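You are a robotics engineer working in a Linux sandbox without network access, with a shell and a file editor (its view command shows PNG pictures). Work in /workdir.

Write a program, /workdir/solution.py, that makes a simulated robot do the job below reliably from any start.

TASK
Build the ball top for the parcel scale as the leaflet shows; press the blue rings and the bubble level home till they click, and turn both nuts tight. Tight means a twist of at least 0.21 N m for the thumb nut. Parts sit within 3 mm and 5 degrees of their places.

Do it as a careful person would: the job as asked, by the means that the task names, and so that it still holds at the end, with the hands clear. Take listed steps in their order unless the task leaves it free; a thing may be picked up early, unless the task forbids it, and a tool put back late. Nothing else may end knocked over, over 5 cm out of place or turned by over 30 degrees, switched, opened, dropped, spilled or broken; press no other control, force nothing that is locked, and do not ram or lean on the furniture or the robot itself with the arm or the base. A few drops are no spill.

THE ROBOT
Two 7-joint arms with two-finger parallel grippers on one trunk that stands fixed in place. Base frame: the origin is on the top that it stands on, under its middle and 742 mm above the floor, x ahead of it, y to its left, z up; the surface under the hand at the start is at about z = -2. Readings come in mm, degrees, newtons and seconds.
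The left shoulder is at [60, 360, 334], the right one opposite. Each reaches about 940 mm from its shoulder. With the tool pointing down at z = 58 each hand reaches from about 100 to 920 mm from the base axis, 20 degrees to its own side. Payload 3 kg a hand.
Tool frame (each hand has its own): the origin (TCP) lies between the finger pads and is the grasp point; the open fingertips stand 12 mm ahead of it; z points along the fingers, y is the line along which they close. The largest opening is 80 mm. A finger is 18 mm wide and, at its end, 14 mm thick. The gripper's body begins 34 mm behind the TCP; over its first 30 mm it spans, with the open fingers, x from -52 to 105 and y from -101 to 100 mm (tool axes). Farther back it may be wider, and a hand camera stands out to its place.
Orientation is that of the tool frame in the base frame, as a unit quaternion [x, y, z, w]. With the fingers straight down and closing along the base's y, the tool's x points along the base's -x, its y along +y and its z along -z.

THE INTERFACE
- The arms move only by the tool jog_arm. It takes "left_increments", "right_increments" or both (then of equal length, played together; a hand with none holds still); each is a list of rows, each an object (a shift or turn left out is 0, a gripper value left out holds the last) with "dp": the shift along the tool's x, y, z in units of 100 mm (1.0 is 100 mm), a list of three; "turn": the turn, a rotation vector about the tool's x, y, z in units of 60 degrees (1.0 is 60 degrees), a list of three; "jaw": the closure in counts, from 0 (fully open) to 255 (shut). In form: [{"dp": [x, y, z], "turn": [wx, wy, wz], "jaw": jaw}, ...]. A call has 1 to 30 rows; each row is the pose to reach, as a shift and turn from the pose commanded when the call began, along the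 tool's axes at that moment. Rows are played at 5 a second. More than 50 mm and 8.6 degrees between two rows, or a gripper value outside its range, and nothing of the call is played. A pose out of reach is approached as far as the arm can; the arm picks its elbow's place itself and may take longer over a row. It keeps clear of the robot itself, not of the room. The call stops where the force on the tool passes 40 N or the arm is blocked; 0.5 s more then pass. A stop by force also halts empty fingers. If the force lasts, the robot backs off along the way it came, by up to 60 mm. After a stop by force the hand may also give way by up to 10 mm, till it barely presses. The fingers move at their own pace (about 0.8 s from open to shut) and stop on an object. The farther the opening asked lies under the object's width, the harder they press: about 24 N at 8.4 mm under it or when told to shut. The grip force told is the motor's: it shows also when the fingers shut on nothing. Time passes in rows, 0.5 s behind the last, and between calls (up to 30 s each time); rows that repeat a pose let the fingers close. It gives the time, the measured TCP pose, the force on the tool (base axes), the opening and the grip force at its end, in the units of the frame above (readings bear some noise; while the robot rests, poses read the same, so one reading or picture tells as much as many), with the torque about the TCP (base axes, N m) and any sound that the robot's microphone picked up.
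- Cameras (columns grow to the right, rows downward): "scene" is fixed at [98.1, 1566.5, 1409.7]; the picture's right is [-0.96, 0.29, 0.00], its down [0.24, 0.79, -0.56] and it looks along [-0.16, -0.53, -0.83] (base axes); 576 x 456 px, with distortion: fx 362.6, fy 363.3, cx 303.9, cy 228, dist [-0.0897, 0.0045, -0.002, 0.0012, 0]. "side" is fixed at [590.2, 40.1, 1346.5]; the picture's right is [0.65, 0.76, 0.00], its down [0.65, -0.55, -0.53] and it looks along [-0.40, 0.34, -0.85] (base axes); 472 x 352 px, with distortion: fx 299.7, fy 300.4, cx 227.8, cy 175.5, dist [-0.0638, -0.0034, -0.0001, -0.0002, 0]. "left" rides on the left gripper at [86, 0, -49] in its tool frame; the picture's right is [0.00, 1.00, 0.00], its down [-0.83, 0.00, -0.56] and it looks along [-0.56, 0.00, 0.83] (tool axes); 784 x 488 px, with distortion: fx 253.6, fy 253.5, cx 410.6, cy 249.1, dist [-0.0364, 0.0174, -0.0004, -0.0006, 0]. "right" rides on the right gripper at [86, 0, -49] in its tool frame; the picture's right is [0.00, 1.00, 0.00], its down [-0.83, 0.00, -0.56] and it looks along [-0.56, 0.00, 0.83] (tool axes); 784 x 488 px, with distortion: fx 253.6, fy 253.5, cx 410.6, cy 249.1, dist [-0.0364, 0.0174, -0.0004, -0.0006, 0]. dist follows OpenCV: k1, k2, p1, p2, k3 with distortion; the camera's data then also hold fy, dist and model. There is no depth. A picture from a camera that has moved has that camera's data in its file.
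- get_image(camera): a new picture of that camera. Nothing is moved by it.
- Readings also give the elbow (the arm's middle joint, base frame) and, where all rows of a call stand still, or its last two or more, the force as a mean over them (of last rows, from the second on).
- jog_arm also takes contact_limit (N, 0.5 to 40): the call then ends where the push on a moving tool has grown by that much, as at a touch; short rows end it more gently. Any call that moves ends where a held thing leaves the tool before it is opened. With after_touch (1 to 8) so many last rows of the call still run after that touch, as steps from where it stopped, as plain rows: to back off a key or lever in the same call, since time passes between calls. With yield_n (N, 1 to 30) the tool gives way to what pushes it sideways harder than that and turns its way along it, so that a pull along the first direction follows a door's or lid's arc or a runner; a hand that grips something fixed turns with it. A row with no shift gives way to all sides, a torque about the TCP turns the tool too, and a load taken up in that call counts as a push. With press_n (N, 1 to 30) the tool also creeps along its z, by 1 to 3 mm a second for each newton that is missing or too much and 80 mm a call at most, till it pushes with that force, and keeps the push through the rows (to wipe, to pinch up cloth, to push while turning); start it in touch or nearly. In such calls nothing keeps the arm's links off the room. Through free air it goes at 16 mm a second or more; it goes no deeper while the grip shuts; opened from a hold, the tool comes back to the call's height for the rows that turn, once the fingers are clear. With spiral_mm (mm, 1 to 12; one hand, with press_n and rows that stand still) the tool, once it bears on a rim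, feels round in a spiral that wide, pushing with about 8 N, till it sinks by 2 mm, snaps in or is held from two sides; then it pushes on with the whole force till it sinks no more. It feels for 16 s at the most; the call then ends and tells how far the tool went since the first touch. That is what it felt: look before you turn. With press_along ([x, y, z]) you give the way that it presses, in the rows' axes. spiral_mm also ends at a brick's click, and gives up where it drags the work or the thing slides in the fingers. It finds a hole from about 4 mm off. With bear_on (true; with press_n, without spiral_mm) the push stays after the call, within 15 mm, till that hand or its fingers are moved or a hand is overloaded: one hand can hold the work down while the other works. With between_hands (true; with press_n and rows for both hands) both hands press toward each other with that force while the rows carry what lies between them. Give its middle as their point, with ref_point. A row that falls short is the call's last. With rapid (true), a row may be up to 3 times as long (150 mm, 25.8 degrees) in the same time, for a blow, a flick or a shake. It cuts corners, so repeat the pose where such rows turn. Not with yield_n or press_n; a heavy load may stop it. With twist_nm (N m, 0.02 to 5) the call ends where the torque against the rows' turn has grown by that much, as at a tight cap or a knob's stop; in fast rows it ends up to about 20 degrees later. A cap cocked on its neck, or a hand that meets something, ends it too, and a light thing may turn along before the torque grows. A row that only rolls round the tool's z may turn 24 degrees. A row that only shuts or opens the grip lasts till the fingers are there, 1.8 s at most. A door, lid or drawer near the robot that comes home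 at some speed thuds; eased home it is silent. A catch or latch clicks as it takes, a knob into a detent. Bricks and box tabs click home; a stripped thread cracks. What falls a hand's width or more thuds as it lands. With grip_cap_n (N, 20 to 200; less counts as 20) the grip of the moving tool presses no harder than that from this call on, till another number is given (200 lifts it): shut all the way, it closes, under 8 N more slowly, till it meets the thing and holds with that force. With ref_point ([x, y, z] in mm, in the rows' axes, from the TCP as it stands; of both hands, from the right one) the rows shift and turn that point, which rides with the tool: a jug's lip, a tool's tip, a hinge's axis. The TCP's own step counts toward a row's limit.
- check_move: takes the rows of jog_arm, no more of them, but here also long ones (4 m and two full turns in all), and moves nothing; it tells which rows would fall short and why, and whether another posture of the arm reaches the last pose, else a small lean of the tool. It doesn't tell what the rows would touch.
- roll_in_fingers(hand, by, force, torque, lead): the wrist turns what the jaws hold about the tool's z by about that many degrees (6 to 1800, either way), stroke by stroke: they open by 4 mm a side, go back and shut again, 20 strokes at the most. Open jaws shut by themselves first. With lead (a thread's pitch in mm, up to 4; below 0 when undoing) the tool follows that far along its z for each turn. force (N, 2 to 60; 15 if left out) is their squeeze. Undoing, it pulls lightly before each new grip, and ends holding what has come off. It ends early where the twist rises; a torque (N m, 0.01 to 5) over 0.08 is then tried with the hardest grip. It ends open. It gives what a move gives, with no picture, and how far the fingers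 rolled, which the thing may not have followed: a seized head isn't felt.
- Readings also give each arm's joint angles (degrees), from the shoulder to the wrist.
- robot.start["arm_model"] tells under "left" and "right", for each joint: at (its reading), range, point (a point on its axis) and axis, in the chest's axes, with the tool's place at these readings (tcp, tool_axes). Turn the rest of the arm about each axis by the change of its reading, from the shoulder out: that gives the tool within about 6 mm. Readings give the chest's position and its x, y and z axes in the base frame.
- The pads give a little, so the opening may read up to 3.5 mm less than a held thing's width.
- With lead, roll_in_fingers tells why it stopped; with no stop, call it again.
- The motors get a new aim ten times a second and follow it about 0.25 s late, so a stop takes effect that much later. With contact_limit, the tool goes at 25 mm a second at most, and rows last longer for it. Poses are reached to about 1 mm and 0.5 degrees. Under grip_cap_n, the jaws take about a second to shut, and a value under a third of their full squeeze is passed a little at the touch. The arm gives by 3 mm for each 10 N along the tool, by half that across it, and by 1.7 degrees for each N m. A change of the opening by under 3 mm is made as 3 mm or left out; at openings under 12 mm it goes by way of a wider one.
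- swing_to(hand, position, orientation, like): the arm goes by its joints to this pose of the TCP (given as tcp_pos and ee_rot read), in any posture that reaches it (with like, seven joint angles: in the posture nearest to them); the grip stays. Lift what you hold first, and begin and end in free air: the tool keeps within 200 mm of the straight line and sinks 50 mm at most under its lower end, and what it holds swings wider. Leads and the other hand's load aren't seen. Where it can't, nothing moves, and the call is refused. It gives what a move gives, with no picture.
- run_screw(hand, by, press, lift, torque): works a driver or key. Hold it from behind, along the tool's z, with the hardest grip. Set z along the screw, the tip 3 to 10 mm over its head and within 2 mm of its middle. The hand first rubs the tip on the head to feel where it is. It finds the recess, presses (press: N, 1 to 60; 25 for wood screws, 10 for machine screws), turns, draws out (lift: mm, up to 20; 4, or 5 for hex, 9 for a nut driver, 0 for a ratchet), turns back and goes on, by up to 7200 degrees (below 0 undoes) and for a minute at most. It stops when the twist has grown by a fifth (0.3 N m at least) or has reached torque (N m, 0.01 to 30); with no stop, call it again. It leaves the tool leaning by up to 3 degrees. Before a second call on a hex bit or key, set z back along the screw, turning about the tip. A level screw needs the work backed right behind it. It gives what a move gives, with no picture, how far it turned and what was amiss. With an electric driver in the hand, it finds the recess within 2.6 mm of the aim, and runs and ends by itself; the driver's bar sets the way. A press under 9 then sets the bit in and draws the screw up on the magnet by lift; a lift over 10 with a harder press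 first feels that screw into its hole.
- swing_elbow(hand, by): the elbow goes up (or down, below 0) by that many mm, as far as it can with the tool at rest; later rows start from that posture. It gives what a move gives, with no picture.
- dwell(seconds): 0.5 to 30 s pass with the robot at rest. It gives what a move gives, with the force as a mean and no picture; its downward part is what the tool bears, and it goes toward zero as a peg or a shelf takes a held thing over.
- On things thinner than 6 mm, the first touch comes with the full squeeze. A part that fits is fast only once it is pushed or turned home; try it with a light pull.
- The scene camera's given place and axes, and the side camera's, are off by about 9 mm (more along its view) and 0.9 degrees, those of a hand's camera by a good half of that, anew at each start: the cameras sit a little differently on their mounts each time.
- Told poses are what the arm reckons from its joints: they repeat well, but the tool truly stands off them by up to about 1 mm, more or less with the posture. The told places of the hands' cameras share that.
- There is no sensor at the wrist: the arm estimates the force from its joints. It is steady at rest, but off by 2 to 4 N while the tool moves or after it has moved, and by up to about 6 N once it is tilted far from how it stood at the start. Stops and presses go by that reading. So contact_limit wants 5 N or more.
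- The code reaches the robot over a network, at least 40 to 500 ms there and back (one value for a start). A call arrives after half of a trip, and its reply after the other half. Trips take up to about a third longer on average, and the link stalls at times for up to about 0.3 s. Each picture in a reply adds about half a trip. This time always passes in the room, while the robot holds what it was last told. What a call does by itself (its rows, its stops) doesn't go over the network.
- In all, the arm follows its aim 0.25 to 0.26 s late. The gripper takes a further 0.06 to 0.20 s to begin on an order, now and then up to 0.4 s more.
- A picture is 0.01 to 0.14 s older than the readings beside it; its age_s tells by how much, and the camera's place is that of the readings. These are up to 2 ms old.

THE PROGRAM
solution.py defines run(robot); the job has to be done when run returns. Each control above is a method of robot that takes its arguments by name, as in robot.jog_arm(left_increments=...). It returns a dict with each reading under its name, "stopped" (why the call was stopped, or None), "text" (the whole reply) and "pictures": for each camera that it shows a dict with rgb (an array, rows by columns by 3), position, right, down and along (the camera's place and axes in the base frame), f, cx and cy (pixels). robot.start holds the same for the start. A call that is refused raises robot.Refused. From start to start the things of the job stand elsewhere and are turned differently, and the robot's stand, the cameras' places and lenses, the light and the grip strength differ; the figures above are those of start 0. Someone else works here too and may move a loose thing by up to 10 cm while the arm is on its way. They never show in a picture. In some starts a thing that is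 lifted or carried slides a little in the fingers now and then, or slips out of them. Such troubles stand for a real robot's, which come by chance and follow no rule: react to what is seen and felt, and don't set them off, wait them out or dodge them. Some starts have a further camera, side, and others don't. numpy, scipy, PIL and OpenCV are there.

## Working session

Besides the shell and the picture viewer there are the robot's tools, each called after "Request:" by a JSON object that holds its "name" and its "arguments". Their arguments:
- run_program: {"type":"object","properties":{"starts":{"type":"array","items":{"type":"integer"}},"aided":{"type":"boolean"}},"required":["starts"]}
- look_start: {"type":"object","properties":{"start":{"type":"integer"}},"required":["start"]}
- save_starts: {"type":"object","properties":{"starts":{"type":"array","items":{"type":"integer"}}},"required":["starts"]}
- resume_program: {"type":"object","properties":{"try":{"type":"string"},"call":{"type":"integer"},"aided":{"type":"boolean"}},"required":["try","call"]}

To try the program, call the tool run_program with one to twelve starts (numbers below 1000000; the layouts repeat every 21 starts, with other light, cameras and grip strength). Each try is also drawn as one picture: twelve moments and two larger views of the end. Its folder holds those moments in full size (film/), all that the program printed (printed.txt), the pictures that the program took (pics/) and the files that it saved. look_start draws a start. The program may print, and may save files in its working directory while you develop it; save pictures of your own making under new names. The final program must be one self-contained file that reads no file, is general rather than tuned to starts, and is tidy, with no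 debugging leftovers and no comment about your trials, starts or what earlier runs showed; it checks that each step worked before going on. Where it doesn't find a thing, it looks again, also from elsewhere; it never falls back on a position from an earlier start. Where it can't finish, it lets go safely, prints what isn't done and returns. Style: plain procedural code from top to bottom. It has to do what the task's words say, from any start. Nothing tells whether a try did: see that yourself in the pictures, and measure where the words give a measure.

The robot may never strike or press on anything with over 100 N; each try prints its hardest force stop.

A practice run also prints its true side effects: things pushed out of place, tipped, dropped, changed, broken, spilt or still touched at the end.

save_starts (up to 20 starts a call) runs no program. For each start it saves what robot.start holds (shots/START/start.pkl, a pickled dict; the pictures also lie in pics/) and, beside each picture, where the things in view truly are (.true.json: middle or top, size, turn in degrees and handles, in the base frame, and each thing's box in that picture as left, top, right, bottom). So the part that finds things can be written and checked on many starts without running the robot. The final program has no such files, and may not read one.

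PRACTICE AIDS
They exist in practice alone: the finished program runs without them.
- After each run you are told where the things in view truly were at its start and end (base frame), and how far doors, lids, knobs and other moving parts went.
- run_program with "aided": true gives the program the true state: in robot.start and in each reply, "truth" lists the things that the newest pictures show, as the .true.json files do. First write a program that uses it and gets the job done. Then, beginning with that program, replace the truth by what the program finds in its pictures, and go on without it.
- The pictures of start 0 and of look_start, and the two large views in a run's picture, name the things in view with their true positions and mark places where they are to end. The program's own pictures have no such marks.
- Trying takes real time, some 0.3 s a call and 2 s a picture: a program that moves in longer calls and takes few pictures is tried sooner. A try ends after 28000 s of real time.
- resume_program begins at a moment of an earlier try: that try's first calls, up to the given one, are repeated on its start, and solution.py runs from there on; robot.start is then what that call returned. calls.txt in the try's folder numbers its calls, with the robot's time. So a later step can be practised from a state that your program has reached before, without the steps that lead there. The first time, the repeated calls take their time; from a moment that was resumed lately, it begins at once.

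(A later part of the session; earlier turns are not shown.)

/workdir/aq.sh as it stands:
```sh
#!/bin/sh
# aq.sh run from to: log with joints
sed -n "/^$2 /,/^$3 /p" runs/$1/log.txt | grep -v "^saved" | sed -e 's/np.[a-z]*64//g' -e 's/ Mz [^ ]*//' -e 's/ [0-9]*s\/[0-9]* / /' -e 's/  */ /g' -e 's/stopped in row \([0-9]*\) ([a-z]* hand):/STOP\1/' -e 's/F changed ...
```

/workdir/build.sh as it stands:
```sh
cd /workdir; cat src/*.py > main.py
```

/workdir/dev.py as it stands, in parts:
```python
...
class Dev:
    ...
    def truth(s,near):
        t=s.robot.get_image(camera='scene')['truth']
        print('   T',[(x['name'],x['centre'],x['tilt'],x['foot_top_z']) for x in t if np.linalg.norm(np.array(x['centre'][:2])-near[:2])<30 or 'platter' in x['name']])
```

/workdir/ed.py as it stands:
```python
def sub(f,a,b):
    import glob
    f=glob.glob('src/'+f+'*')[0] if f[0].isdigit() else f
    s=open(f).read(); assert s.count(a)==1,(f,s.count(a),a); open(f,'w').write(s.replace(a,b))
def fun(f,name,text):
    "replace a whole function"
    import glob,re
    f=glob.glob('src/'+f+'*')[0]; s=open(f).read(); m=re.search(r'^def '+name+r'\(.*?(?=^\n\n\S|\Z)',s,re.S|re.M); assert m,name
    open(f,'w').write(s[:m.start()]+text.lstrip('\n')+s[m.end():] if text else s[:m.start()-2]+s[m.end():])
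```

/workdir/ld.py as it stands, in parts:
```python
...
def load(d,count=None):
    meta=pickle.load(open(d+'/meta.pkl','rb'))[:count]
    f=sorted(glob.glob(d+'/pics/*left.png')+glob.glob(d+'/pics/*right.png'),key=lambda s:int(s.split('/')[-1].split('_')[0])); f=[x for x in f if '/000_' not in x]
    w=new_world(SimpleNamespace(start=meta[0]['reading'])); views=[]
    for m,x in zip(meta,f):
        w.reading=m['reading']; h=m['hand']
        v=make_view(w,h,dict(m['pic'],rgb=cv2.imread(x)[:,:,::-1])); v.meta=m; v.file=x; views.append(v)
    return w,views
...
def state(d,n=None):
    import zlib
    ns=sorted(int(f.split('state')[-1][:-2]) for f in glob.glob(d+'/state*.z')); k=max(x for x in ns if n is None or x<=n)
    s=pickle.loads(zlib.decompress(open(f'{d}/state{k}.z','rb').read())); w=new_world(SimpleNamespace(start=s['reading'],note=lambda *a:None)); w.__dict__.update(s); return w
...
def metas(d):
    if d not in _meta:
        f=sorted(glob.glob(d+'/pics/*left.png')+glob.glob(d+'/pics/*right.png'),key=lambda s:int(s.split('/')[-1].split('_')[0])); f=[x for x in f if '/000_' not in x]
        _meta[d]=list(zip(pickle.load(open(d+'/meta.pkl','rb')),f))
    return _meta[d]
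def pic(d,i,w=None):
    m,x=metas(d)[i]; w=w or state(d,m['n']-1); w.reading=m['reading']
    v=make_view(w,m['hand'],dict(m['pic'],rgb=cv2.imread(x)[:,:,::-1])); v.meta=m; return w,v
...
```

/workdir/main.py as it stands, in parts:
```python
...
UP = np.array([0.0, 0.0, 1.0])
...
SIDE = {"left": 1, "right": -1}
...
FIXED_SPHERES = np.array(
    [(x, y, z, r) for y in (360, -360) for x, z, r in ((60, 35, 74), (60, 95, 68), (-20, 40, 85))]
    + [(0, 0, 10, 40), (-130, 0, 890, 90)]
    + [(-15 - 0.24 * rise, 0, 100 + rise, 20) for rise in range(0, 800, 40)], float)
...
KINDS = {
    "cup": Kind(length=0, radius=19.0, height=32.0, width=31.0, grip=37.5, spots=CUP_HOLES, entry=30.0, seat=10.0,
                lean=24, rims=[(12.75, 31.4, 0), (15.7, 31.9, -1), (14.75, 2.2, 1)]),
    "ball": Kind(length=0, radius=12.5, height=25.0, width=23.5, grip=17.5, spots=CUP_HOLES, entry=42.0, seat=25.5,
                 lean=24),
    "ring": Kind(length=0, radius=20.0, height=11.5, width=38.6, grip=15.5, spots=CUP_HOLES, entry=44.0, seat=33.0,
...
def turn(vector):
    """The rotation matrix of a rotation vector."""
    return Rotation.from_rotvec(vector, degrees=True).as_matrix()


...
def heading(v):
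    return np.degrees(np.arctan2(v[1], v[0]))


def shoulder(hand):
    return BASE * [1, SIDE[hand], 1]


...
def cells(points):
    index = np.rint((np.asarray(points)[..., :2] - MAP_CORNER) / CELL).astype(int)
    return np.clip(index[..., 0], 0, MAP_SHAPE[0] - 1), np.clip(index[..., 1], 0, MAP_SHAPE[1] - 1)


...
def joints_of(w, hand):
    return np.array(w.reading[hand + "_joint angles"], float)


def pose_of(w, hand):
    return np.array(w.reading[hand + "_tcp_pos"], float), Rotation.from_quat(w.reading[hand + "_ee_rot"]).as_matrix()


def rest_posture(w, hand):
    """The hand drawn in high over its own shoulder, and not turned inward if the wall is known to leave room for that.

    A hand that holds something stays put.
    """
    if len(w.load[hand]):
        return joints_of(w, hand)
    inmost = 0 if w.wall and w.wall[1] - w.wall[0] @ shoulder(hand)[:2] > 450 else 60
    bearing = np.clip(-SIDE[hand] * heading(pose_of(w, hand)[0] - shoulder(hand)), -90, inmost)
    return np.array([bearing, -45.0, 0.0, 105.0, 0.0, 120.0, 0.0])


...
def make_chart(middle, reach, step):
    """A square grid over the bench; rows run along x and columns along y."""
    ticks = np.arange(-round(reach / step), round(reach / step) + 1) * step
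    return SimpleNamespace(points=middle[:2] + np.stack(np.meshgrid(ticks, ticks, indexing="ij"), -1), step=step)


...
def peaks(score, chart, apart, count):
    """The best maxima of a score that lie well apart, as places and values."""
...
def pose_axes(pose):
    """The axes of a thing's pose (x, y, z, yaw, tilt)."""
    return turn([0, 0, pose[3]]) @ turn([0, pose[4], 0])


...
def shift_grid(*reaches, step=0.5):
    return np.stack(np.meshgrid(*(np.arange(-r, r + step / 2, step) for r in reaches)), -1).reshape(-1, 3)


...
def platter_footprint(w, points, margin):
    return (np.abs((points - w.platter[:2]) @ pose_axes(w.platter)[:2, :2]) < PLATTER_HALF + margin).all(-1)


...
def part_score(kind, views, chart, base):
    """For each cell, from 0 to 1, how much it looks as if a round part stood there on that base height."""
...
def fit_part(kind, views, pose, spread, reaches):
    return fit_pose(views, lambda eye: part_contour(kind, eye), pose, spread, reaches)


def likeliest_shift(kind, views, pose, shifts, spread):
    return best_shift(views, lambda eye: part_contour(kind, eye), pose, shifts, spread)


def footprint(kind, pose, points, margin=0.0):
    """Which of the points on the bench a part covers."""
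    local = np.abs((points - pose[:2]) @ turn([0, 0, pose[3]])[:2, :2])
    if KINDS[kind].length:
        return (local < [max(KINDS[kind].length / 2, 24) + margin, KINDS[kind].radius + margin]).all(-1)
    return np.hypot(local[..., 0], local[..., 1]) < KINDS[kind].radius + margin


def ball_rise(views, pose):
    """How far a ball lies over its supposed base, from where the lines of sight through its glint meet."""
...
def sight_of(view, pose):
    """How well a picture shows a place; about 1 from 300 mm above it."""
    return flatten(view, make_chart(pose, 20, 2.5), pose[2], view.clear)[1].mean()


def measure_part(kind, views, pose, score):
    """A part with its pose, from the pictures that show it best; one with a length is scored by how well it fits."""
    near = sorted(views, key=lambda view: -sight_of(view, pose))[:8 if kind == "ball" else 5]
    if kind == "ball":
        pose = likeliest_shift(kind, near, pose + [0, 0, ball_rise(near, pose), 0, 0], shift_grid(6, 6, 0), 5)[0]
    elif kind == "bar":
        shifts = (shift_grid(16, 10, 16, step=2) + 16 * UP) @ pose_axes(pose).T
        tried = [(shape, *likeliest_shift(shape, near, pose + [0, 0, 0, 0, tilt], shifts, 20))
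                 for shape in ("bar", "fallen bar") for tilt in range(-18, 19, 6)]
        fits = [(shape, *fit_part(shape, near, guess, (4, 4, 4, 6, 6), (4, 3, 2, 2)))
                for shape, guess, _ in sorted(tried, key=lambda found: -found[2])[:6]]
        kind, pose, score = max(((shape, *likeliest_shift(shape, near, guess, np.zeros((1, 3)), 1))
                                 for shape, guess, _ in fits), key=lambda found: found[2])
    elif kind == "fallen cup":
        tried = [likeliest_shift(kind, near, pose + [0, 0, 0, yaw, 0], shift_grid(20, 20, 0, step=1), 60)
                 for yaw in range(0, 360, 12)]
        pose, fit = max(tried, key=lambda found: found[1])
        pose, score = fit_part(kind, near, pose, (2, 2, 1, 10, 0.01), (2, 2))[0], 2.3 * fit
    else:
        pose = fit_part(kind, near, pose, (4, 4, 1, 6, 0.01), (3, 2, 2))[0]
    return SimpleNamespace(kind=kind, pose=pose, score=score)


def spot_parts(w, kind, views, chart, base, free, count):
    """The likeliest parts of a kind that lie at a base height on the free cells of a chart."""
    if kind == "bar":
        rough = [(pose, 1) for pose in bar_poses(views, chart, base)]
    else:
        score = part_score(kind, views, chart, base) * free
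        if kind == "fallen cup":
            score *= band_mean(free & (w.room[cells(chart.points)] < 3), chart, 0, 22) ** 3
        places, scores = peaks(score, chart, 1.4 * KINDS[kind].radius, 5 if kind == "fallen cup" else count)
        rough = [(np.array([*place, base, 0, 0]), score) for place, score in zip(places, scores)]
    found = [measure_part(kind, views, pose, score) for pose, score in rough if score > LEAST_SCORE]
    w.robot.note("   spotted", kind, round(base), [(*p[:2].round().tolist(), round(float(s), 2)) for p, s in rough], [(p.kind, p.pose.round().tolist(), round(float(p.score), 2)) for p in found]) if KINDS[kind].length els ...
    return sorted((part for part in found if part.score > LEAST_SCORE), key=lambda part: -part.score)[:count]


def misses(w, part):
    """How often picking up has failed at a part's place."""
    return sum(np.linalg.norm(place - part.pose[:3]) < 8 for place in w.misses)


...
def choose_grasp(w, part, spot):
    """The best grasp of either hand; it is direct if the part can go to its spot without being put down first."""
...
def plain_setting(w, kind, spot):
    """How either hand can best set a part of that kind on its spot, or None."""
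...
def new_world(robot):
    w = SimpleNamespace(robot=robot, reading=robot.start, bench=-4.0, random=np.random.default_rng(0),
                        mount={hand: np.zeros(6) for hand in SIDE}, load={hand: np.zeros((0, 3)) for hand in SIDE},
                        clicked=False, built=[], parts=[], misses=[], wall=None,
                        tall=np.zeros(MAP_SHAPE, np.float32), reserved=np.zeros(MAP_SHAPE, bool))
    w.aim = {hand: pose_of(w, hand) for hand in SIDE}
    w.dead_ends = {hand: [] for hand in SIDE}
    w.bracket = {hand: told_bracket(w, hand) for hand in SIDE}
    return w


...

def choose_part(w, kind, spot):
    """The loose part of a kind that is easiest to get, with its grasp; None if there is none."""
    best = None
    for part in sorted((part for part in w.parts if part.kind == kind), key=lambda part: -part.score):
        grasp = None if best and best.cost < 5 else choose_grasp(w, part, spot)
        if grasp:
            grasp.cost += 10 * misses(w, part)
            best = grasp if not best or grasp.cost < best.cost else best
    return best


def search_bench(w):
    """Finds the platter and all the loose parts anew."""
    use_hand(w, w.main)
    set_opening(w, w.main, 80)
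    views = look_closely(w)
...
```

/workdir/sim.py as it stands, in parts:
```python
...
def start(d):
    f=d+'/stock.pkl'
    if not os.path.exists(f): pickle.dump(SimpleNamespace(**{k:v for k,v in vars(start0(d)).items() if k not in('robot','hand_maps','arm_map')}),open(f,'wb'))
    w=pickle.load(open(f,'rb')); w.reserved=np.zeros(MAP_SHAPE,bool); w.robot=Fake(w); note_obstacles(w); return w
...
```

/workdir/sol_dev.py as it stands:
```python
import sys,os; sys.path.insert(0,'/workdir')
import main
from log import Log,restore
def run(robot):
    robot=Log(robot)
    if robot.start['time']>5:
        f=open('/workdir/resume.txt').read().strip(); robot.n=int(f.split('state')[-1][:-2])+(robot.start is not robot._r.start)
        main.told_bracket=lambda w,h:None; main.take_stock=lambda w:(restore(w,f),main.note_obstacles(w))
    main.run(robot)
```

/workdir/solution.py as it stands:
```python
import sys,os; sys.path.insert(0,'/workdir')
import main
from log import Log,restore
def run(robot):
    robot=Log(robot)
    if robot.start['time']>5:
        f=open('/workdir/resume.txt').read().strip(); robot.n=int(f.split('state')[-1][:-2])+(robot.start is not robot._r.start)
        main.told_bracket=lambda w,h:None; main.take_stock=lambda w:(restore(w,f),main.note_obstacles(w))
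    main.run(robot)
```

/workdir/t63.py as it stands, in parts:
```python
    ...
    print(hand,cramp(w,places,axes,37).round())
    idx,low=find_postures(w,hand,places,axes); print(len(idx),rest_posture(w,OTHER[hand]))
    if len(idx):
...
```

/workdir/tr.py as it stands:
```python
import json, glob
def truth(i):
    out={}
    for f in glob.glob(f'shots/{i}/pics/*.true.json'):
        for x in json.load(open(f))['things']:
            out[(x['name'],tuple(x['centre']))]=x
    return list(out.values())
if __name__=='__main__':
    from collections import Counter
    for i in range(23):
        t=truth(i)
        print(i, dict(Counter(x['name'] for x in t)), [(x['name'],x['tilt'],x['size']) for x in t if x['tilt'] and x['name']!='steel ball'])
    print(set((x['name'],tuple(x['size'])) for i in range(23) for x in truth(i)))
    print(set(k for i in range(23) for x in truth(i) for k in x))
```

```bash
cd /workdir && cat > t65.py <<'E'
"""census of survey candidates: t65.py runs..."""
from ld import *
NAME={'ball cup':'cup','steel ball':'ball','retaining ring':'ring','bubble level':'level','thumb nut':'nut','stop bar':'bar'}
def survey_views(d):
    ns=sorted(int(f.split('state')[-1][:-2]) for f in glob.glob(d+'/state*.z'))
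    w=state(d,ns[0]); V=[]; T={}
    for i,(m,x) in enumerate(metas(d)):
        if m['n']>ns[0]: break
        for t in m['truth'] or []:
            if t['name'] in NAME: T[(NAME[t['name']],)+tuple(np.round(np.array(t['centre'][:2])/6))]=(NAME[t['name']],np.array(t['centre']))
        if m['pic']['position'][2]<450: V.append(pic(d,i,w)[1])
    for t in truth(int(d.split('start')[1])):
        if t['name'] in NAME: T[(NAME[t['name']],)+tuple(np.round(np.array(t['centre'][:2])/6))]=(NAME[t['name']],np.array(t['centre']))
    return w,V,list(T.values())
if __name__=='__main__':
  for d in sys.argv[1:]:
    d='runs/'+d
    w,V,T=survey_views(d); chart=make_chart(w.platter,565,1.25)
    free=(w.room[cells(chart.points)]<70)&~platter_footprint(w,chart.points,8)
    for x, y, z, radius in FIXED_SPHERES[FIXED_SPHERES[:, 2] < 50]: free &= np.linalg.norm(chart.points - [x, y], axis=2) > radius + 24
    for p in w.parts:
        if p.kind!='ball': free&=~footprint(p.kind,p.pose,chart.points,8)
    P,S=peaks(part_score('ball',V,chart,w.bench)*free,chart,17.5,9); o=[]
    for p,s in zip(P,S):
        ok=any(k=='ball' and np.linalg.norm(c[:2]-p)<8 for k,c in T)
        if s<.35 and not ok: continue
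        pose=measure_part('ball',V,np.array([*p,w.bench,0,0]),s).pose
        near=sorted(V,key=lambda v:-sight_of(v,pose))[:5]
        fit=likeliest_shift('ball',near,pose,shift_grid(1,1,0),5)[1]
        uv=(p-w.platter[:2])@turn([0,0,w.ahead])[:2,:2]
        o.append(f"{'T' if ok else 'F'}{s:.2f}/{fit:.2f}/w{sum(sight_of(v,pose) for v in V):.1f}({uv[0]:.0f},{uv[1]:.0f})")
    print(d[5:],*o,flush=True)
E
(python t65.py 036_start30 036_start34 036_start36 036_start68 036_start79 036_start9 032_start24 032_start27 032_start30 032_start47 032_start50 032_start58 > s1.txt 2>&1 &  python t65.py 030_start19 030_start20 030_start32 030_start37 030_start51 030_start63 029_start0 029_start10 029_start15 029_start4 029_start7 028_start17 > s2.txt 2>&1; wait); cat s1.txt s2.txt
```

```text
036_start30 T0.98/0.37/w4.5(-88,-177) T0.98/0.42/w5.7(53,-167) T0.97/0.38/w4.6(97,75) F0.83/-0.03/w0.6(-175,458) T0.83/0.66/w4.3(159,-96) T0.78/0.46/w3.5(-141,-81) F0.72/-0.01/w0.4(-187,548) F0.70/0.04/w0.6(-149,461) F0.65/0.06/w2.9(0,397)
036_start34 T0.99/0.52/w5.0(58,222) T0.99/0.47/w5.3(45,-175) T0.99/0.48/w4.6(-121,100) T0.98/0.53/w3.4(165,-259) T0.97/0.67/w4.4(122,-197) F0.60/0.06/w1.9(197,-463) F0.52/0.09/w1.6(-31,567) F0.48/0.04/w2.4(196,-412) F0.46/0.20/w3.1(218,103)
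036_start36 T0.99/0.59/w4.8(61,-214) T0.99/0.53/w4.9(74,268) T0.99/0.60/w4.0(-67,-290) T0.98/0.55/w3.0(195,-364) T0.98/0.52/w4.1(189,13) F0.80/0.12/w1.4(-133,564) F0.66/0.08/w2.4(-131,474) F0.63/0.07/w1.2(-122,583) F0.52/0.08/w1.0(-31,626)
036_start68 T0.99/0.55/w4.2(-13,-319) T0.98/0.72/w3.7(81,-347) T0.98/0.46/w2.8(158,-407) T0.97/0.57/w2.3(272,-324) T0.94/0.32/w3.0(198,-18) F0.58/0.03/w1.9(249,-436) F0.55/0.09/w2.1(-73,502) F0.49/0.14/w1.7(249,-468) F0.48/0.09/w1.7(30,556)
036_start79 T0.99/0.55/w5.6(-13,-197) T0.99/0.56/w5.3(-17,-248) T0.99/0.45/w4.8(81,219) T0.99/0.38/w3.8(172,-92) T0.90/0.70/w4.1(136,29) F0.74/0.11/w1.5(-114,562) F0.62/0.13/w2.4(-117,470) F0.51/0.06/w2.3(191,-466) F0.51/0.09/w1.7(-13,564)
036_start9 T0.99/0.66/w4.1(-87,-177) T0.98/0.58/w4.9(55,-167) T0.96/0.51/w3.7(-142,-83) T0.89/0.40/w5.0(98,74) T0.79/0.66/w4.5(159,-96) F0.70/0.10/w1.3(-185,550) F0.63/0.08/w1.1(-90,623) F0.62/0.08/w2.3(-175,460) F0.54/0.10/w2.0(-82,544)
032_start24 T0.99/0.43/w5.1(33,-251) T0.98/0.40/w3.6(207,157) T0.98/0.43/w3.7(212,103) T0.98/0.56/w3.5(215,35) T0.98/0.49/w3.4(222,-104) F0.70/0.03/w0.3(-466,-183) F0.50/0.06/w3.7(46,369) F0.49/0.06/w1.5(-133,529) F0.48/0.01/w0.3(-434,355)
032_start27 T0.99/0.44/w4.2(-158,104) T0.99/0.35/w3.9(-73,172) T0.98/0.35/w3.2(202,-197) T0.98/0.34/w2.1(282,-227) T0.97/0.36/w3.3(168,-21) F0.48/0.04/w1.3(-8,408) F0.38/0.23/w2.0(216,128) F0.36/0.01/w2.8(221,-66) F0.36/0.00/w2.8(-22,267)
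032_start30 T0.98/0.38/w4.5(-88,-177) T0.97/0.34/w4.6(97,74) T0.97/0.42/w5.8(53,-167) T0.83/0.61/w4.3(159,-96) T0.82/0.47/w3.4(-141,-81) F0.73/0.01/w0.4(-187,549) F0.69/0.07/w1.0(-82,545) F0.64/0.07/w3.0(0,397) F0.61/0.15/w1.0(296,-567)
032_start47 T0.99/0.56/w4.5(-15,-321) T0.98/0.63/w4.1(79,-349) T0.98/0.38/w2.9(157,-410) T0.98/0.51/w2.6(272,-327) T0.93/0.25/w3.5(198,-18) F0.79/0.11/w2.1(246,-439) F0.58/0.08/w2.2(-71,504) F0.57/0.07/w0.7(-330,336) F0.50/0.10/w3.6(-74,413)
032_start50 T0.99/0.50/w5.2(39,-176) T0.99/0.48/w4.4(126,182) T0.98/0.46/w2.6(277,-131) T0.95/0.49/w1.1(394,-170) T0.80/0.69/w3.6(204,-28) F0.58/0.11/w3.7(49,411) F0.55/0.08/w0.1(-492,-211) F0.53/0.03/w1.6(-129,530) F0.52/0.09/w1.4(-33,555)
032_start58 T0.99/0.51/w5.8(-16,-196) T0.99/0.56/w5.5(-20,-248) T0.99/0.50/w4.8(82,218) T0.99/0.46/w4.1(171,-92) T0.90/0.68/w4.3(135,29) F0.73/0.09/w2.4(-113,471) F0.70/0.08/w1.5(-109,562) F0.68/0.10/w1.7(-7,564) F0.66/0.09/w2.8(190,-384)
030_start19 T0.98/0.39/w3.5(189,179) T0.98/0.65/w2.8(-241,-212) T0.97/0.62/w2.6(258,-237) T0.94/0.49/w4.7(139,66) T0.82/0.56/w4.9(-62,316) F0.47/0.11/w2.1(221,-432) F0.45/0.07/w2.4(221,-348) F0.43/0.19/w2.1(-118,517) F0.42/0.13/w1.7(222,-496)
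030_start20 T0.99/0.47/w4.7(-68,-215) T0.99/0.41/w4.3(169,186) T0.99/0.49/w4.0(166,-234) T0.99/0.56/w3.9(118,-310) T0.98/0.55/w3.8(207,-144) F0.86/0.02/w0.3(-224,-590) F0.84/0.06/w1.4(-127,554) F0.65/0.08/w2.5(229,-370) F0.65/0.08/w2.4(-126,465)
030_start32 T0.99/0.60/w3.6(-163,-28) T0.99/0.65/w3.4(-246,-29) T0.98/0.50/w4.2(-125,325) T0.96/0.48/w5.3(100,44) T0.96/0.43/w2.2(276,-290) F0.80/0.09/w1.5(-126,560) F0.62/0.08/w1.0(-21,621) F0.62/0.07/w2.7(-127,471) F0.59/0.07/w2.2(-24,541)
030_start37 T0.99/0.46/w4.7(83,218) T0.99/0.56/w5.6(-16,-197) T0.99/0.62/w5.4(-20,-248) T0.99/0.47/w3.8(171,-93) T0.89/0.64/w4.0(135,28) F0.76/0.07/w1.4(-108,564) F0.70/0.09/w2.3(-113,470) F0.67/0.07/w2.8(189,-384) F0.60/0.09/w1.6(-5,564)
030_start51 T0.99/0.52/w5.1(54,-167) T0.99/0.61/w4.2(-87,-177) T0.98/0.52/w4.0(-143,-83) T0.92/0.34/w4.7(98,74) T0.81/0.61/w4.4(160,-96) F0.70/0.11/w1.4(-186,550) F0.64/0.07/w2.4(-176,459) F0.58/0.10/w2.1(-84,543) F0.58/0.07/w1.1(-93,623)
030_start63 T0.98/0.54/w4.9(56,-231) T0.98/0.54/w5.4(59,-154) T0.97/0.49/w3.1(231,-222) T0.97/0.52/w5.5(-2,-248) T0.96/0.51/w5.4(-55,152) F0.55/0.09/w2.9(-124,466) F0.51/-0.05/w2.1(-125,529) F0.46/0.12/w2.2(231,-455) F0.46/0.05/w3.8(44,387)
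029_start0 T0.99/0.53/w4.7(56,-231) T0.99/0.37/w5.2(-56,150) T0.99/0.46/w5.1(-3,-249) T0.99/0.47/w4.9(59,-154) T0.98/0.40/w2.7(231,-222) F0.53/-0.02/w2.1(-126,528) F0.51/0.14/w3.2(43,388) F0.51/0.12/w2.1(231,-455) F0.45/0.09/w2.8(-124,466)
029_start10 T0.99/0.52/w6.0(23,-171) T0.99/0.61/w6.2(20,212) T0.98/0.46/w3.8(201,27) T0.97/0.47/w3.1(217,-254) T0.91/0.62/w4.2(160,-184) F0.62/-0.01/w0.4(-208,-591) F0.54/0.06/w2.2(230,-455) F0.53/0.04/w3.8(41,387) F0.53/0.04/w2.7(227,-372)
029_start15 T0.99/0.42/w4.9(75,268) T0.99/0.49/w4.7(59,-215) T0.99/0.42/w3.8(-70,-290) T0.98/0.47/w2.9(191,-365) T0.98/0.59/w3.7(188,12) F0.82/0.14/w1.5(-129,563) F0.72/0.10/w1.3(-120,583) F0.64/0.05/w2.5(-130,475) F0.59/0.11/w3.8(36,395)
029_start4 T0.99/0.48/w4.9(74,-211) T0.99/0.48/w4.2(-127,-211) T0.98/0.58/w4.3(-129,6) T0.98/0.46/w5.1(113,-82) T0.98/0.40/w5.3(114,25) F0.84/-0.00/w0.3(-204,-611) F0.62/0.07/w2.4(-124,466) F0.60/0.08/w2.3(230,-454) F0.56/0.08/w1.5(-26,569)
029_start7 T0.99/0.49/w4.9(60,-221) T0.99/0.51/w4.1(93,-295) T0.99/0.38/w5.0(-57,-232) T0.98/0.51/w2.6(225,-332) T0.98/0.59/w3.4(-165,-63) F0.61/-0.01/w1.3(87,558) F0.60/0.08/w1.5(-81,537) F0.59/0.08/w2.7(198,-420) F0.55/0.17/w2.1(-56,495)
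028_start17 T0.99/0.54/w4.9(-86,-188) T0.99/0.46/w3.7(175,-237) T0.98/0.45/w3.2(184,-284) T0.98/0.42/w3.3(210,-51) T0.87/0.73/w4.4(140,-166) F0.62/0.08/w1.7(-30,570) F0.60/0.25/w2.0(-121,522) F0.55/0.05/w2.5(227,-370) F0.53/0.07/w3.2(221,-19)
```

```bash
cd /workdir && cat > t66.py <<'E'
from t65 import *
for d in sys.argv[2:]:
    d='runs/'+d
    w,V,T=survey_views(d); chart=make_chart(w.platter,680,1.25); R=[]
    free0=(w.room[cells(chart.points)]<70)&~platter_footprint(w,chart.points,8)
    for x, y, z, radius in FIXED_SPHERES[FIXED_SPHERES[:, 2] < 50]: free0 &= np.linalg.norm(chart.points - [x, y], axis=2) > radius + 24
    for kind in ('ball','cup','ring','level','nut'):
        free=free0.copy()
        for p in w.parts:
            if p.kind!=kind: free&=~footprint(p.kind,p.pose,chart.points,8)
        P,S=peaks(part_score(kind,V,chart,w.bench)*free,chart,1.4*KINDS[kind].radius,len(KINDS[kind].spots)+4)
        for p,s in zip(P,S):
            ok=any(k==kind and np.linalg.norm(c[:2]-p)<8 for k,c in T)
            if s<.3 and not ok: continue
            pose=measure_part(kind,V,np.array([*p,w.bench,0,0]),s).pose
            near=sorted(V,key=lambda v:-sight_of(v,pose))[:5]
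            fit=likeliest_shift(kind,near,pose,shift_grid(1,1,0),5)[1]
            uv=(p-w.platter[:2])@turn([0,0,w.ahead])[:2,:2]
            R.append((d[5:],kind,ok,float(s),float(fit),float(sum(sight_of(v,pose) for v in V)),*uv.round().tolist()))
    with open(sys.argv[1],'a') as f:
        for r in R: print(r,file=f)
E
rm -f c1.txt c2.txt; (python t66.py c1.txt 036_start30 036_start34 036_start36 036_start68 036_start79 036_start9 032_start24 032_start27 032_start30 032_start47 032_start50 > s1.txt 2>&1 &  python t66.py c2.txt 030_start19 030_start20 030_start32 030_start37 030_start51 030_start63 029_start10 029_start15 029_start4 029_start7 028_start17 > s2.txt 2>&1; wait); cat s1.txt s2.txt
cat > t67.py <<'E'
import numpy as np
R=[eval(l) for f in('c1.txt','c2.txt') for l in open(f)]
for kind in ('ball','cup','ring','level','nut'):
    T=[r for r in R if r[1]==kind and r[2]]; F=[r for r in R if r[1]==kind and not r[2]]
    f=lambda r:f'{r[3]:.2f}/{r[4]:.2f}/w{r[5]:.1f}({r[6]:.0f},{r[7]:.0f})@{r[0][9:]}'
    print(kind,len(T),'u',min(r[6] for r in T),max(r[6] for r in T),'v',min(r[7] for r in T),max(r[7] for r in T))
    print('  T low s',*map(f,sorted(T,key=lambda r:r[3])[:4])); print('  T low f',*map(f,sorted(T,key=lambda r:r[4])[:4]))
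    print('  F hi s',*map(f,sorted(F,key=lambda r:-r[3])[:5])); print('  F hi f',*map(f,sorted(F,key=lambda r:-r[4])[:5]))
E
python t67.py
```

```text
ball 110 u -246.0 394.0 v -410.0 325.0
  T low s 0.78/0.46/w3.5(-141,-81)@30 0.79/0.66/w4.5(159,-96)@9 0.80/0.69/w3.6(204,-28)@50 0.81/0.61/w4.4(160,-96)@51
  T low f 0.93/0.25/w3.5(198,-18)@47 0.94/0.32/w3.0(198,-18)@68 0.92/0.34/w4.7(98,74)@51 0.97/0.34/w4.6(97,74)@30
  F hi s 0.91/0.16/w0.9(-64,649)@47 0.83/0.02/w0.5(-70,677)@7 0.83/0.06/w1.4(-127,555)@20 0.83/-0.03/w0.6(-175,458)@30 0.83/0.14/w1.5(-130,564)@15
  F hi f 0.55/0.27/w1.3(-119,600)@10 0.56/0.25/w1.7(-114,552)@19 0.60/0.25/w2.0(-121,522)@17 0.38/0.23/w2.0(216,128)@27 0.61/0.23/w1.2(-121,600)@17
cup 110 u -225.0 304.0 v -181.0 336.0
  T low s 0.60/0.66/w2.1(301,222)@68 0.67/0.72/w2.0(304,221)@47 0.69/0.72/w1.5(141,214)@27 0.71/0.56/w4.1(144,164)@68
  T low f 0.79/0.49/w3.6(-134,334)@79 0.81/0.52/w3.7(-130,335)@37 0.81/0.53/w4.2(-123,183)@79 0.82/0.54/w3.0(-128,143)@68
  F hi s 0.53/0.05/w0.2(-41,-722)@15 0.49/0.34/w2.0(186,-500)@30 0.48/0.32/w2.0(186,-499)@30 0.48/0.33/w2.0(187,-498)@9 0.47/0.04/w0.2(-38,-722)@36
  F hi f 0.49/0.34/w2.0(186,-500)@30 0.48/0.33/w2.0(187,-498)@9 0.40/0.32/w2.4(186,-486)@27 0.47/0.32/w2.1(189,-499)@51 0.48/0.32/w2.0(186,-499)@30
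ring 96 u -277.0 363.0 v -345.0 137.0
  T low s 0.77/0.79/w2.0(-238,-197)@30 0.77/0.79/w2.1(-238,-197)@30 0.81/0.89/w1.8(302,-283)@15 0.82/0.75/w1.2(362,-343)@68
  T low f 0.82/0.75/w1.2(362,-343)@68 0.77/0.79/w2.0(-238,-197)@30 0.77/0.79/w2.1(-238,-197)@30 0.85/0.80/w1.3(363,-345)@47
  F hi s 0.89/0.91/w2.8(-171,-151)@9 0.89/0.92/w3.9(-139,-135)@27 0.88/0.91/w4.5(-121,-169)@37 0.88/0.91/w2.9(-170,-152)@51 0.88/0.90/w5.1(59,-182)@19
  F hi f 0.87/0.93/w4.4(130,-133)@50 0.88/0.92/w3.4(164,-344)@7 0.89/0.92/w3.9(-139,-135)@27 0.88/0.91/w2.9(-170,-152)@51 0.88/0.91/w4.5(-121,-169)@37
level 4 u -73.0 123.0 v 36.0 297.0
  T low s 1.00/0.81/w4.4(123,36)@47 1.00/0.80/w5.0(113,145)@20 1.00/0.83/w5.3(29,297)@10 1.00/0.79/w5.1(-73,235)@17
  T low f 1.00/0.79/w5.1(-73,235)@17 1.00/0.80/w5.0(113,145)@20 1.00/0.81/w4.4(123,36)@47 1.00/0.83/w5.3(29,297)@10
  F hi s 1.00/0.78/w3.2(-65,332)@30 1.00/0.79/w5.0(-114,194)@34 1.00/0.81/w5.2(-103,186)@36 1.00/0.82/w3.7(122,36)@68 1.00/0.73/w2.0(-272,205)@79
  F hi f 1.00/0.86/w3.7(-141,91)@63 1.00/0.85/w5.8(9,160)@7 1.00/0.84/w4.6(-67,333)@51 1.00/0.83/w4.6(-65,333)@9 1.00/0.83/w5.3(38,220)@24
nut 4 u -73.0 256.0 v -271.0 -161.0
  T low s 0.77/0.90/w3.1(241,-201)@17 0.79/0.90/w2.7(256,-270)@20 0.81/0.92/w4.9(-73,-161)@20 0.81/0.83/w5.1(-31,-271)@17
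  T low f 0.81/0.83/w5.1(-31,-271)@17 0.77/0.90/w3.1(241,-201)@17 0.79/0.90/w2.7(256,-270)@20 0.81/0.92/w4.9(-73,-161)@20
  F hi s 0.84/0.89/w3.4(-185,-80)@63 0.84/0.91/w3.1(-219,-66)@27 0.84/0.93/w3.5(165,-286)@24 0.83/0.90/w3.4(-65,-301)@51 0.83/0.89/w3.4(-122,-328)@7
  F hi f 0.81/0.93/w5.0(90,-239)@10 0.83/0.93/w5.1(47,-280)@32 0.81/0.93/w4.4(93,-194)@50 0.84/0.93/w3.5(165,-286)@24 0.82/0.92/w4.9(91,-183)@47
```

```bash
cd /workdir && cat > t67.py <<'E'
import numpy as np
R=[eval(l) for f in('c1.txt','c2.txt') for l in open(f)]
N=dict(ring=5,level=1,nut=2)
for kind in N:
    T=[];F=[]
    for d in {r[0] for r in R}:
        a=[r for r in R if r[0]==d and r[1]==kind]; T+=a[:N[kind]]; F+=a[N[kind]:]
    f=lambda r:f'{r[3]:.2f}/{r[4]:.2f}/w{r[5]:.1f}({r[6]:.0f},{r[7]:.0f})@{r[0][9:]}'
    print(kind,len(T),'u',min(r[6] for r in T),max(r[6] for r in T),'v',min(r[7] for r in T),max(r[7] for r in T))
    print('  T low s',*map(f,sorted(T,key=lambda r:r[3])[:4])); print('  T low f',*map(f,sorted(T,key=lambda r:r[4])[:4]))
    print('  F hi s',*map(f,sorted(F,key=lambda r:-r[3])[:5])); print('  F hi f',*map(f,sorted(F,key=lambda r:-r[4])[:5]))
E
python t67.py
```

```text
ring 110 u -277.0 363.0 v -345.0 137.0
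  T low s 0.76/0.83/w2.8(-170,-152)@30 0.77/0.79/w2.0(-238,-197)@30 0.77/0.82/w2.8(-169,-152)@30 0.77/0.79/w2.1(-238,-197)@30
  T low f 0.82/0.75/w1.2(362,-343)@68 0.77/0.79/w2.0(-238,-197)@30 0.77/0.79/w2.1(-238,-197)@30 0.85/0.80/w1.3(363,-345)@47
  F hi s
  F hi f
level 22 u -272.0 180.0 v 36.0 364.0
  T low s 1.00/0.82/w3.7(122,36)@68 1.00/0.81/w5.7(31,138)@50 1.00/0.80/w5.0(113,145)@20 1.00/0.71/w2.1(-269,208)@37
  T low f 1.00/0.71/w2.1(-269,208)@37 1.00/0.73/w2.0(-272,205)@79 1.00/0.77/w4.4(180,83)@32 1.00/0.77/w5.1(71,248)@4
  F hi s 0.91/0.07/w0.6(70,615)@20 0.91/0.06/w0.6(63,624)@36 0.88/0.10/w0.7(1,626)@51 0.88/0.08/w0.5(67,625)@15 0.87/0.07/w0.5(78,643)@19
  F hi f 0.42/0.23/w3.1(198,-167)@7 0.37/0.22/w3.1(211,-147)@79 0.41/0.22/w3.1(209,-149)@37 0.38/0.22/w3.0(227,-131)@15 0.54/0.21/w2.6(241,-108)@27
nut 44 u -219.0 331.0 v -333.0 -23.0
  T low s 0.63/0.73/w3.0(-187,-23)@37 0.66/0.69/w3.0(-186,-25)@79 0.75/0.88/w2.8(218,-330)@68 0.76/0.88/w4.0(97,-291)@34
  T low f 0.66/0.69/w3.0(-186,-25)@79 0.63/0.73/w3.0(-187,-23)@37 0.81/0.80/w4.3(-125,-122)@63 0.82/0.83/w3.6(-66,-300)@30
  F hi s 0.51/0.21/w0.1(-118,628)@27 0.44/0.20/w0.3(-109,549)@27 0.40/0.17/w0.1(-123,703)@27 0.39/0.04/w0.1(-255,557)@27 0.39/0.04/w0.3(-174,652)@79
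  F hi f 0.32/0.26/w1.2(-60,599)@36 0.33/0.25/w1.3(6,605)@68 0.39/0.24/w2.0(-58,499)@24 0.34/0.24/w2.1(-50,525)@10 0.36/0.21/w1.0(-66,618)@50
```

```bash
cd /workdir && cp -r src src_bak5 && cat ed.py && python - <<'E'
from ed import *
fun('60','measure_part','''def measure_part(kind, views, pose, score):
    """A part with its pose, from the pictures that show it best, and scored anew by how well its contour fits."""
    sights = np.array([sight_of(view, pose) for view in views])
    near = [views[k] for k in np.argsort(-sights)[:8 if kind == "ball" else 5] if sights[k] >= sights.max() / 8]
    if kind == "ball":
        pose = likeliest_shift(kind, near, pose + [0, 0, ball_rise(near, pose), 0, 0], shift_grid(6, 6, 0), 5)[0]
    elif kind == "bar":
        shifts = (shift_grid(16, 10, 16, step=2) + 16 * UP) @ pose_axes(pose).T
        tried = [(shape, *likeliest_shift(shape, near, pose + [0, 0, 0, 0, tilt], shifts, 20))
                 for shape in ("bar", "fallen bar") for tilt in range(-18, 19, 6)]
        fits = [(shape, *fit_part(shape, near, guess, (4, 4, 4, 6, 6), (4, 3, 2, 2)))
                for shape, guess, _ in sorted(tried, key=lambda found: -found[2])[:6]]
        kind, pose, score = max(((shape, *likeliest_shift(shape, near, guess, np.zeros((1, 3)), 1))
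                                 for shape, guess, _ in fits), key=lambda found: found[2])
    elif kind == "fallen cup":
        tried = [likeliest_shift(kind, near, pose + [0, 0, 0, yaw, 0], shift_grid(20, 20, 0, step=1), 60)
                 for yaw in range(0, 360, 12)]
        pose, fit = max(tried, key=lambda found: found[1])
        pose, score = fit_part(kind, near, pose, (2, 2, 1, 10, 0.01), (2, 2))[0], 2.3 * fit
    else:
        pose = fit_part(kind, near, pose, (4, 4, 1, 6, 0.01), (3, 2, 2))[0]
    if not KINDS[kind].length:
        score = 0.35 * score + 0.9 * likeliest_shift(kind, near[:5], pose, shift_grid(1, 1, 0), 5)[1]
    return SimpleNamespace(kind=kind, pose=pose, score=score)
''')
sub('60','5 if kind == "fallen cup" else count)','count + 4)')
fun('20','rest_posture','''def rest_posture(w, hand):
    """The hand drawn in high over its own shoulder; it is turned inward only on purpose, or for want of room.

    A hand that holds something stays put.
    """
    if len(w.load[hand]):
        return joints_of(w, hand)
    inmost = 0 if w.wall and w.wall[1] - w.wall[0] @ shoulder(hand)[:2] > 450 else 60
    bearing = w.rest_inward or np.clip(-SIDE[hand] * heading(pose_of(w, hand)[0] - shoulder(hand)), -90, inmost)
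    return np.array([bearing, -45.0, 0.0, 105.0, 0.0, 120.0, 0.0])
''')
sub('90','misses=[], wall=None,','misses=[], wall=None, rest_inward=0,')
fun('90','choose_part','''def choose_part(w, kind, spot):
    """The grasp of the part of a kind that is easiest to get, or None; the resting arm may have to turn for it."""
    best, parts = None, sorted((part for part in w.parts if part.kind.endswith(kind)), key=lambda part: -part.score)
    for bearing in (0, 30, 60):
        w.rest_inward = bearing
        for part in parts if plain_setting(w, kind, spot) else ():
            grasp = None if best and best.cost < 5 else choose_grasp(w, part, spot)
            if grasp:
                grasp.cost += 10 * misses(w, part)
                best = grasp if not best or grasp.cost < best.cost else best
        if best:
            return best
    w.rest_inward = 0
    return None
''')
E
sh build.sh; cat sim.py; cat sims.sh
```

```text
def sub(f,a,b):
    import glob
    f=glob.glob('src/'+f+'*')[0] if f[0].isdigit() else f
    s=open(f).read(); assert s.count(a)==1,(f,s.count(a),a); open(f,'w').write(s.replace(a,b))
def fun(f,name,text):
    "replace a whole function"
    import glob,re
    f=glob.glob('src/'+f+'*')[0]; s=open(f).read(); m=re.search(r'^def '+name+r'\(.*?(?=^\n\n\S|\Z)',s,re.S|re.M); assert m,name
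    open(f,'w').write(s[:m.start()]+text.lstrip('\n')+s[m.end():] if text else s[:m.start()-2]+s[m.end():])
"""dev: kinematic dry run of all the planning on a surveyed room"""
from ld import *
import main,os
class Fake:
    class Refused(Exception): pass
    def __init__(s,w): s.w=w; s.out=[]; s.width=66
    def note(s,*a):
        if a[0]=='STEP': s.out.append(f"{a[1]}{a[3][:2].round().astype(int)}{a[4][0]} c{a[5]:.0f}"+(f" p{a[9]}" if a[9] else '')+' RELAY'*(not a[6])+f' o{a[7]:.0f} {a[10]} r{a[12][0]}{a[12][1]} {a[13].astype(int)}' if a[5]>9 else a[1][0])
        elif a[0][0]!=' ': s.out.append(' '.join(map(str,a)))
    def save(s,w): pass
    def at(s,h,q,**k):
        o,f=link_frames(h,q); return {**s.w.reading,h+'_joint angles':q,h+'_tcp_pos':o[0,6],h+'_ee_rot':Rotation.from_matrix(f[0,6]).as_quat(),'stopped':None,'text':'','heard':'snap',**k}
    def swing_to(s,hand,like,**k): return s.at(hand,np.array(like))
    def jog_arm(s,**k):
        h='left' if 'left_increments' in k else 'right'; q=joints_of(s.w,h); p,a=s.w.aim[h]; op=s.w.reading[h+'_opening']; ok=[True]
        for r in k[h+'_increments']:
            if 'dp' in r: q,ok=solve_joints(h,q,p+a@np.array(r['dp'])*100,a@turn(np.array(r['turn'])*60),8); q=q[0]
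            if 'jaw' in r: op=max(80*(1-r['jaw']/255),s.width if r['jaw']==255 else 0)
        if not ok[0]: s.note('SHORT',q.round())
        return s.at(h,q,**{h+'_opening':op})
def seen(w,part,view): w.robot.width=KINDS[part.kind].width; return part.pose
main.take_picture=lambda w,h:None; main.spot_again=seen; main.see_held=lambda *a:None; main.track_platter=lambda *a:0; main.in_place=lambda *a:True; main.search_bench=main.look_about=lambda *a:[]
def tight(w,hold): r=sum(roll_room(w,hold.hand)); q=joints_of(w,hold.hand); r<250 and w.robot.note('roll',r,q.round(),arm_gap(w,hold.hand,q,joints_of(w,OTHER[hold.hand]),JOG_MARGIN)); return True
main.tighten=tight
sp=main.slide_platter
def slide2(w,s): w.robot.width=66; sp(w,s)
main.slide_platter=slide2
sw=main.swing
def swing2(w,h,g):
    r=sw(w,h,g)
    if not r: w.robot.note('NOWAY',h,joints_of(w,h).round(),g.round())
    return r
main.swing=swing2
def start(d):
    f=d+'/stock.pkl'
    if not os.path.exists(f): pickle.dump(SimpleNamespace(**{k:v for k,v in vars(start0(d)).items() if k not in('robot','hand_maps','arm_map')}),open(f,'wb'))
    w=pickle.load(open(f,'rb')); w.reserved=np.zeros(MAP_SHAPE,bool); w.robot=Fake(w); note_obstacles(w); return w
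def start0(d):
    w,V,hi=world(d); main.survey=lambda w:V; w.robot=Fake(w); take_stock(w); w.aim={h:pose_of(w,h) for h in SIDE}; w.mount['right'][:]=1; w.reading.update(stopped=None,text=''); return w
if __name__=='__main__':
  for d in sys.argv[1:]:
    w=start(d); t=time.time()
    try: build(w); r='OK'
    except Unfinished as e: r=f'UNFINISHED {e} {[(p.kind,p.pose[:2].round()) for p in w.parts if p.kind in str(e)]}'
    print(d[5:],f'{time.time()-t:.0f}s',', '.join(w.robot.out),r,flush=True)
#!/bin/bash
# sims.sh run... : dry runs on two processors
sh build.sh; printf 'runs/%s\n' "$@" | OMP_NUM_THREADS=1 OPENBLAS_NUM_THREADS=1 timeout ${TO:-570} xargs -P2 -n1 python sim.py 2>&1 | grep -v " high \|^  *all" | sed 's/  */ /g;s/\([cbrln], \)\{2,\}/. /g;s/\[ /[/g'
```

```bash
cd /workdir && python - <<'E'
from ed import *
fun('90','choose_part','''def choose_part(w, kind, spot):
    """The grasp of the part of a kind that is easiest to get, or None; the resting arm may have to turn for it."""
    best, parts = None, sorted((part for part in w.parts if part.kind.endswith(kind)), key=lambda part: -part.score)
    for bearing in (0, 30, 60, None):
        w.rest_inward = bearing
        for part in parts if bearing is None or plain_setting(w, kind, spot) else ():
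            grasp = None if best and best.cost < 5 else choose_grasp(w, part, spot)
            if grasp:
                grasp.cost += 10 * misses(w, part)
                best = grasp if not best or grasp.cost < best.cost else best
        if best:
            break
    return best
''')
sub('sol_dev.py',"f=open('/workdir/resume.txt').read().strip();","f=min((l.split() for l in open('/workdir/resume.txt')),key=lambda l:abs(float(l[0])-robot.start['time']))[1];")
E
sh build.sh; cp sol_dev.py solution.py; ls runs/029_start15/state*; ls runs/029_start7/state* | tail -30 | tr '\n' ' '; sh aq.sh 029_start15 100 112 170; sh aq.sh 029_start7 425 437 170; grep -E "^ *110[^0-9]" runs/029_start15/calls.txt; grep -E "^ *435[^0-9]" runs/029_start7/calls.txt;  grep -E "^ *644[^0-9]" runs/036_start68/calls.txt
```

```text
runs/029_start15/state102.z
runs/029_start15/state139.z
runs/029_start15/state157.z
runs/029_start15/state176.z
runs/029_start15/state64.z
runs/029_start7/state102.z runs/029_start7/state121.z runs/029_start7/state139.z runs/029_start7/state166.z runs/029_start7/state199.z runs/029_start7/state217.z runs/029_start7/state235.z runs/029_start7/state253.z runs/029_start7/state276.z runs/029_start7/state294.z runs/029_start7/state315.z runs/029_start7/state339.z runs/029_start7/state360.z runs/029_start7/state382.z runs/029_start7/state403.z runs/029_start7/state426.z runs/029_start7/state64.z 100 l [549.1 502.9 40.8] F [-1 0 2] op 39.7 q [-17 26 0 134 -1 19 14] 
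101 l [549.3 503.1 109.8] F [0 0 -1] op 39.7 q [-17 16 0 136 -1 28 14] 
102 pic 39 left
 platter 0.89 [0.3 -0. -0.2 -0.]
 check cup (-80, 20) 0.76
STEP cup (80, 20) [634.7 604.8 -6.9] left 0.2 True 50.0 pitch 0
103 l [549.3 503.1 109.7] F [0 0 -1] op 49.6 q [-17 16 0 136 -1 28 14] 
104 swing l [633.7 605.4 110.8] F [-1 -2 1] op 49.6 q [-22 30 -1 110 1 39 26] dq 1
105 pic 40 left
 seen again cup 0.96 0.73 [-0.4 -0.2 0.]
106 l [633.6 604.4 50.1] F [0 -1 1] op 49.6 q [-22 38 -1 110 1 33 26] 
107 l [634.9 605.1 42.7] F [-1 -1 1] op 49.6 q [-22 39 -1 109 1 32 26] 
108 l conta=6 [634.6 605. 30.2] F [0 -1 1] op 49.6 q [-22 40 -1 108 1 32 26] 
109 l [634.4 604.3 30.] F [0 -1 1] op 32.0 q [-22 40 -1 109 1 31 26] 
110 l [633.7 604.1 103.3] F [0 -1 0] op 0.0 q [-21 31 -2 111 1 38 26] STOP6 the held thing left the tool; cp is now the measured one
FAILED
111 l [633.6 604. 103.1] F [0 -1 0] op 79.7 q [-21 31 -2 111 1 38 26] 
112 swing l [671.3 620.2 205.2] F [0 1 0] op 79.7 q [-23 43 1 71 0 88 0] dq 1
425 l [254.2 132.5 100.3] F [1 0 0] op 28.3 q [-18 -39 88 167 73 41 -153] 
426 pic 102 left
 platter 0.86 [-0.1 -0.1 -0.2 0.]
 check level (0, -63) 0.83
STEP bar (0, 70) [446.7 320.1 -5.9] left 0.9 True 32.0 pitch 0
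427 l [254.3 132.4 100.1] F [1 0 0] op 32.2 q [-18 -39 88 167 73 41 -153] 
428 swing l [446.7 320.4 95.6] F [1 -1 1] op 32.2 q [-2 4 8 158 -2 18 -78] dq 8
429 pic 103 left
430 l [447.2 319.7 45.9] F [1 0 0] op 32.2 q [0 15 5 156 -8 9 -74] 
431 l [447.5 319.5 38.5] F [1 -1 0] op 32.2 q [0 16 4 156 -8 8 -73] 
432 l conta=6 [447.3 320.1 16.1] F [1 1 0] op 32.2 q [2 21 2 154 -9 5 -72] 
433 l [447.3 320.2 16.2] F [0 0 3] op 19.6 q [2 21 2 154 -9 5 -72] 
434 l [446.4 319.9 96.1] F [1 0 -1] op 19.6 q [-4 4 9 158 -2 18 -78] 
435 swing l [412.6 192.4 123.] F [-1 0 1] op 0.0 q [7 -1 19 158 0 23 -58] dq 26 stopped (left hand): the held thing left the tool; cp is now the measured one
FAILED
436 l [412.9 193.2 122.6] F [-1 0 1] op 80.1 q [7 -1 19 158 0 23 -58] 
437 swing l [450.1 175.1 206.9] F [0 -1 0] op 80.1 q [25 3 0 132 0 67 0] dq 1
110 190.7 s jog_arm
435 792.3 s swing_to
644 1240.5 s get_image
```

```bash
cd /workdir && printf '190.7 /workdir/runs/029_start15/state102.z\n792.3 /workdir/runs/029_start7/state426.z\n1240.5 /workdir/runs/036_start68/state644.z\n' > resume.txt && python - <<'E'
from ld import *
import zlib
a=pickle.loads(zlib.decompress(open('runs/029_start15/state102.z','rb').read())); b=pickle.loads(zlib.decompress(open('runs/036_start68/state644.z','rb').read()))
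print(set(a)^set(b)); print(a['built'],a['wall'],a['parts'][0]); print(b['built'][0],b['wall'],b['parts'][0])
E
```

```text
{'misses', 'reserved', 'rejects'}
[namespace(kind='cup', spot=(-80, 20))] (array([ 0.87, -0.5 ]), np.float64(629.4380388707891)) namespace(kind='bar', pose=array([727.69, 572.76,  -7.01,  64.06,  -0.  ]), score=0.8582368691762289, misses=0)
namespace(kind='cup', spot=(-80, 20), pose=array([299.95, 145.22,   4.8 ,  92.36,   0.  ])) (array([ 1.  , -0.01]), np.float64(714.6644763436091)) namespace(kind='nut', pose=array([370.22, 606.15,  -5.12,  89.84,   0.  ]), score=2)
```

Request:
{"name": "resume_program", "arguments": {"try": "036_start68", "call": 644, "aided": true}}

```text
start 68: the program ran to its end; ended at 1603 s after 254 calls; force stops 2, the hardest at 43 N; side effects: bt ball2 on the floor; picture: runs/037_start68/film.png
truly, at the start (base frame, mm): ball top platter middle [271.0, 380.0, 28.0], turned 91.0 degrees; ball cup middle [212.0, 581.0, 11.0], turned -165.0 degrees; steel ball middle [470.0, 367.0, 12.0], turned 142.0 degrees; ball cup middle [415.0, 548.0, 11.0], turned -174.0 degrees; ball cup middle [140.0, 522.0, 11.0], turned 124.0 degrees; steel ball middle [553.0, 61.0, 7.0], turned -39.0 degrees; ball cup middle [308.0, 554.0, 11.0], turned 55.0 degrees; steel ball middle [360.0, 34.0, 7.0], turned -174.0 degrees; ball cup middle [571.0, 609.0, 11.0], turned -126.0 degrees; steel ball middle [440.0, -25.0, 7.0], turned 149.0 degrees; stop bar middle [474.0, 534.0, 8.0], turned -93.0 degrees; retaining ring middle [102.0, 65.0, 0.0], turned 65.0 degrees; retaining ring middle [46.0, 194.0, 0.0], turned -95.0 degrees; retaining ring middle [171.0, 139.0, 0.0], turned -19.0 degrees; retaining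 ring middle [642.0, 44.0, 0.0], turned 35.0 degrees; retaining ring middle [385.0, 119.0, 0.0], turned 79.0 degrees
truly, at the end (base frame, mm): ball top platter middle [317.0, 226.0, 28.0], turned 92.0 degrees; ball cup middle [372.0, 148.0, 21.0], turned 8.0 degrees; steel ball middle [325.0, 227.0, 33.0], turned -145.0 degrees; ball cup middle [294.0, 305.0, 21.0], turned -43.0 degrees; steel ball middle [301.0, 145.0, 33.0], turned -6.0 degrees; ball cup middle [366.0, 308.0, 21.0], turned -12.0 degrees; steel ball middle [294.0, 305.0, 33.0], turned 15.0 degrees; ball cup middle [325.0, 227.0, 21.0], turned -33.0 degrees; steel ball middle [372.0, 148.0, 33.0], turned -154.0 degrees; stop bar middle [248.0, 223.0, 38.0], turned -88.0 degrees; retaining ring middle [325.0, 227.0, 34.0], turned 72.0 degrees; retaining ring middle [32.0, 186.0, 0.0], turned -90.0 degrees; retaining ring middle [294.0, 305.0, 34.0], turned -52.0 degrees; retaining ring middle [366.0, 308.0, 34.0], turned -48.0 degrees; retaining ring middle [301.0, 145.0, 34.0], turned 18.0 degrees; bubble level middle [380.0, 229.0, 25.0], turned 30.0 degrees
Not finished: the nut wouldn't go in. Not fitted: 1 x nut
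```

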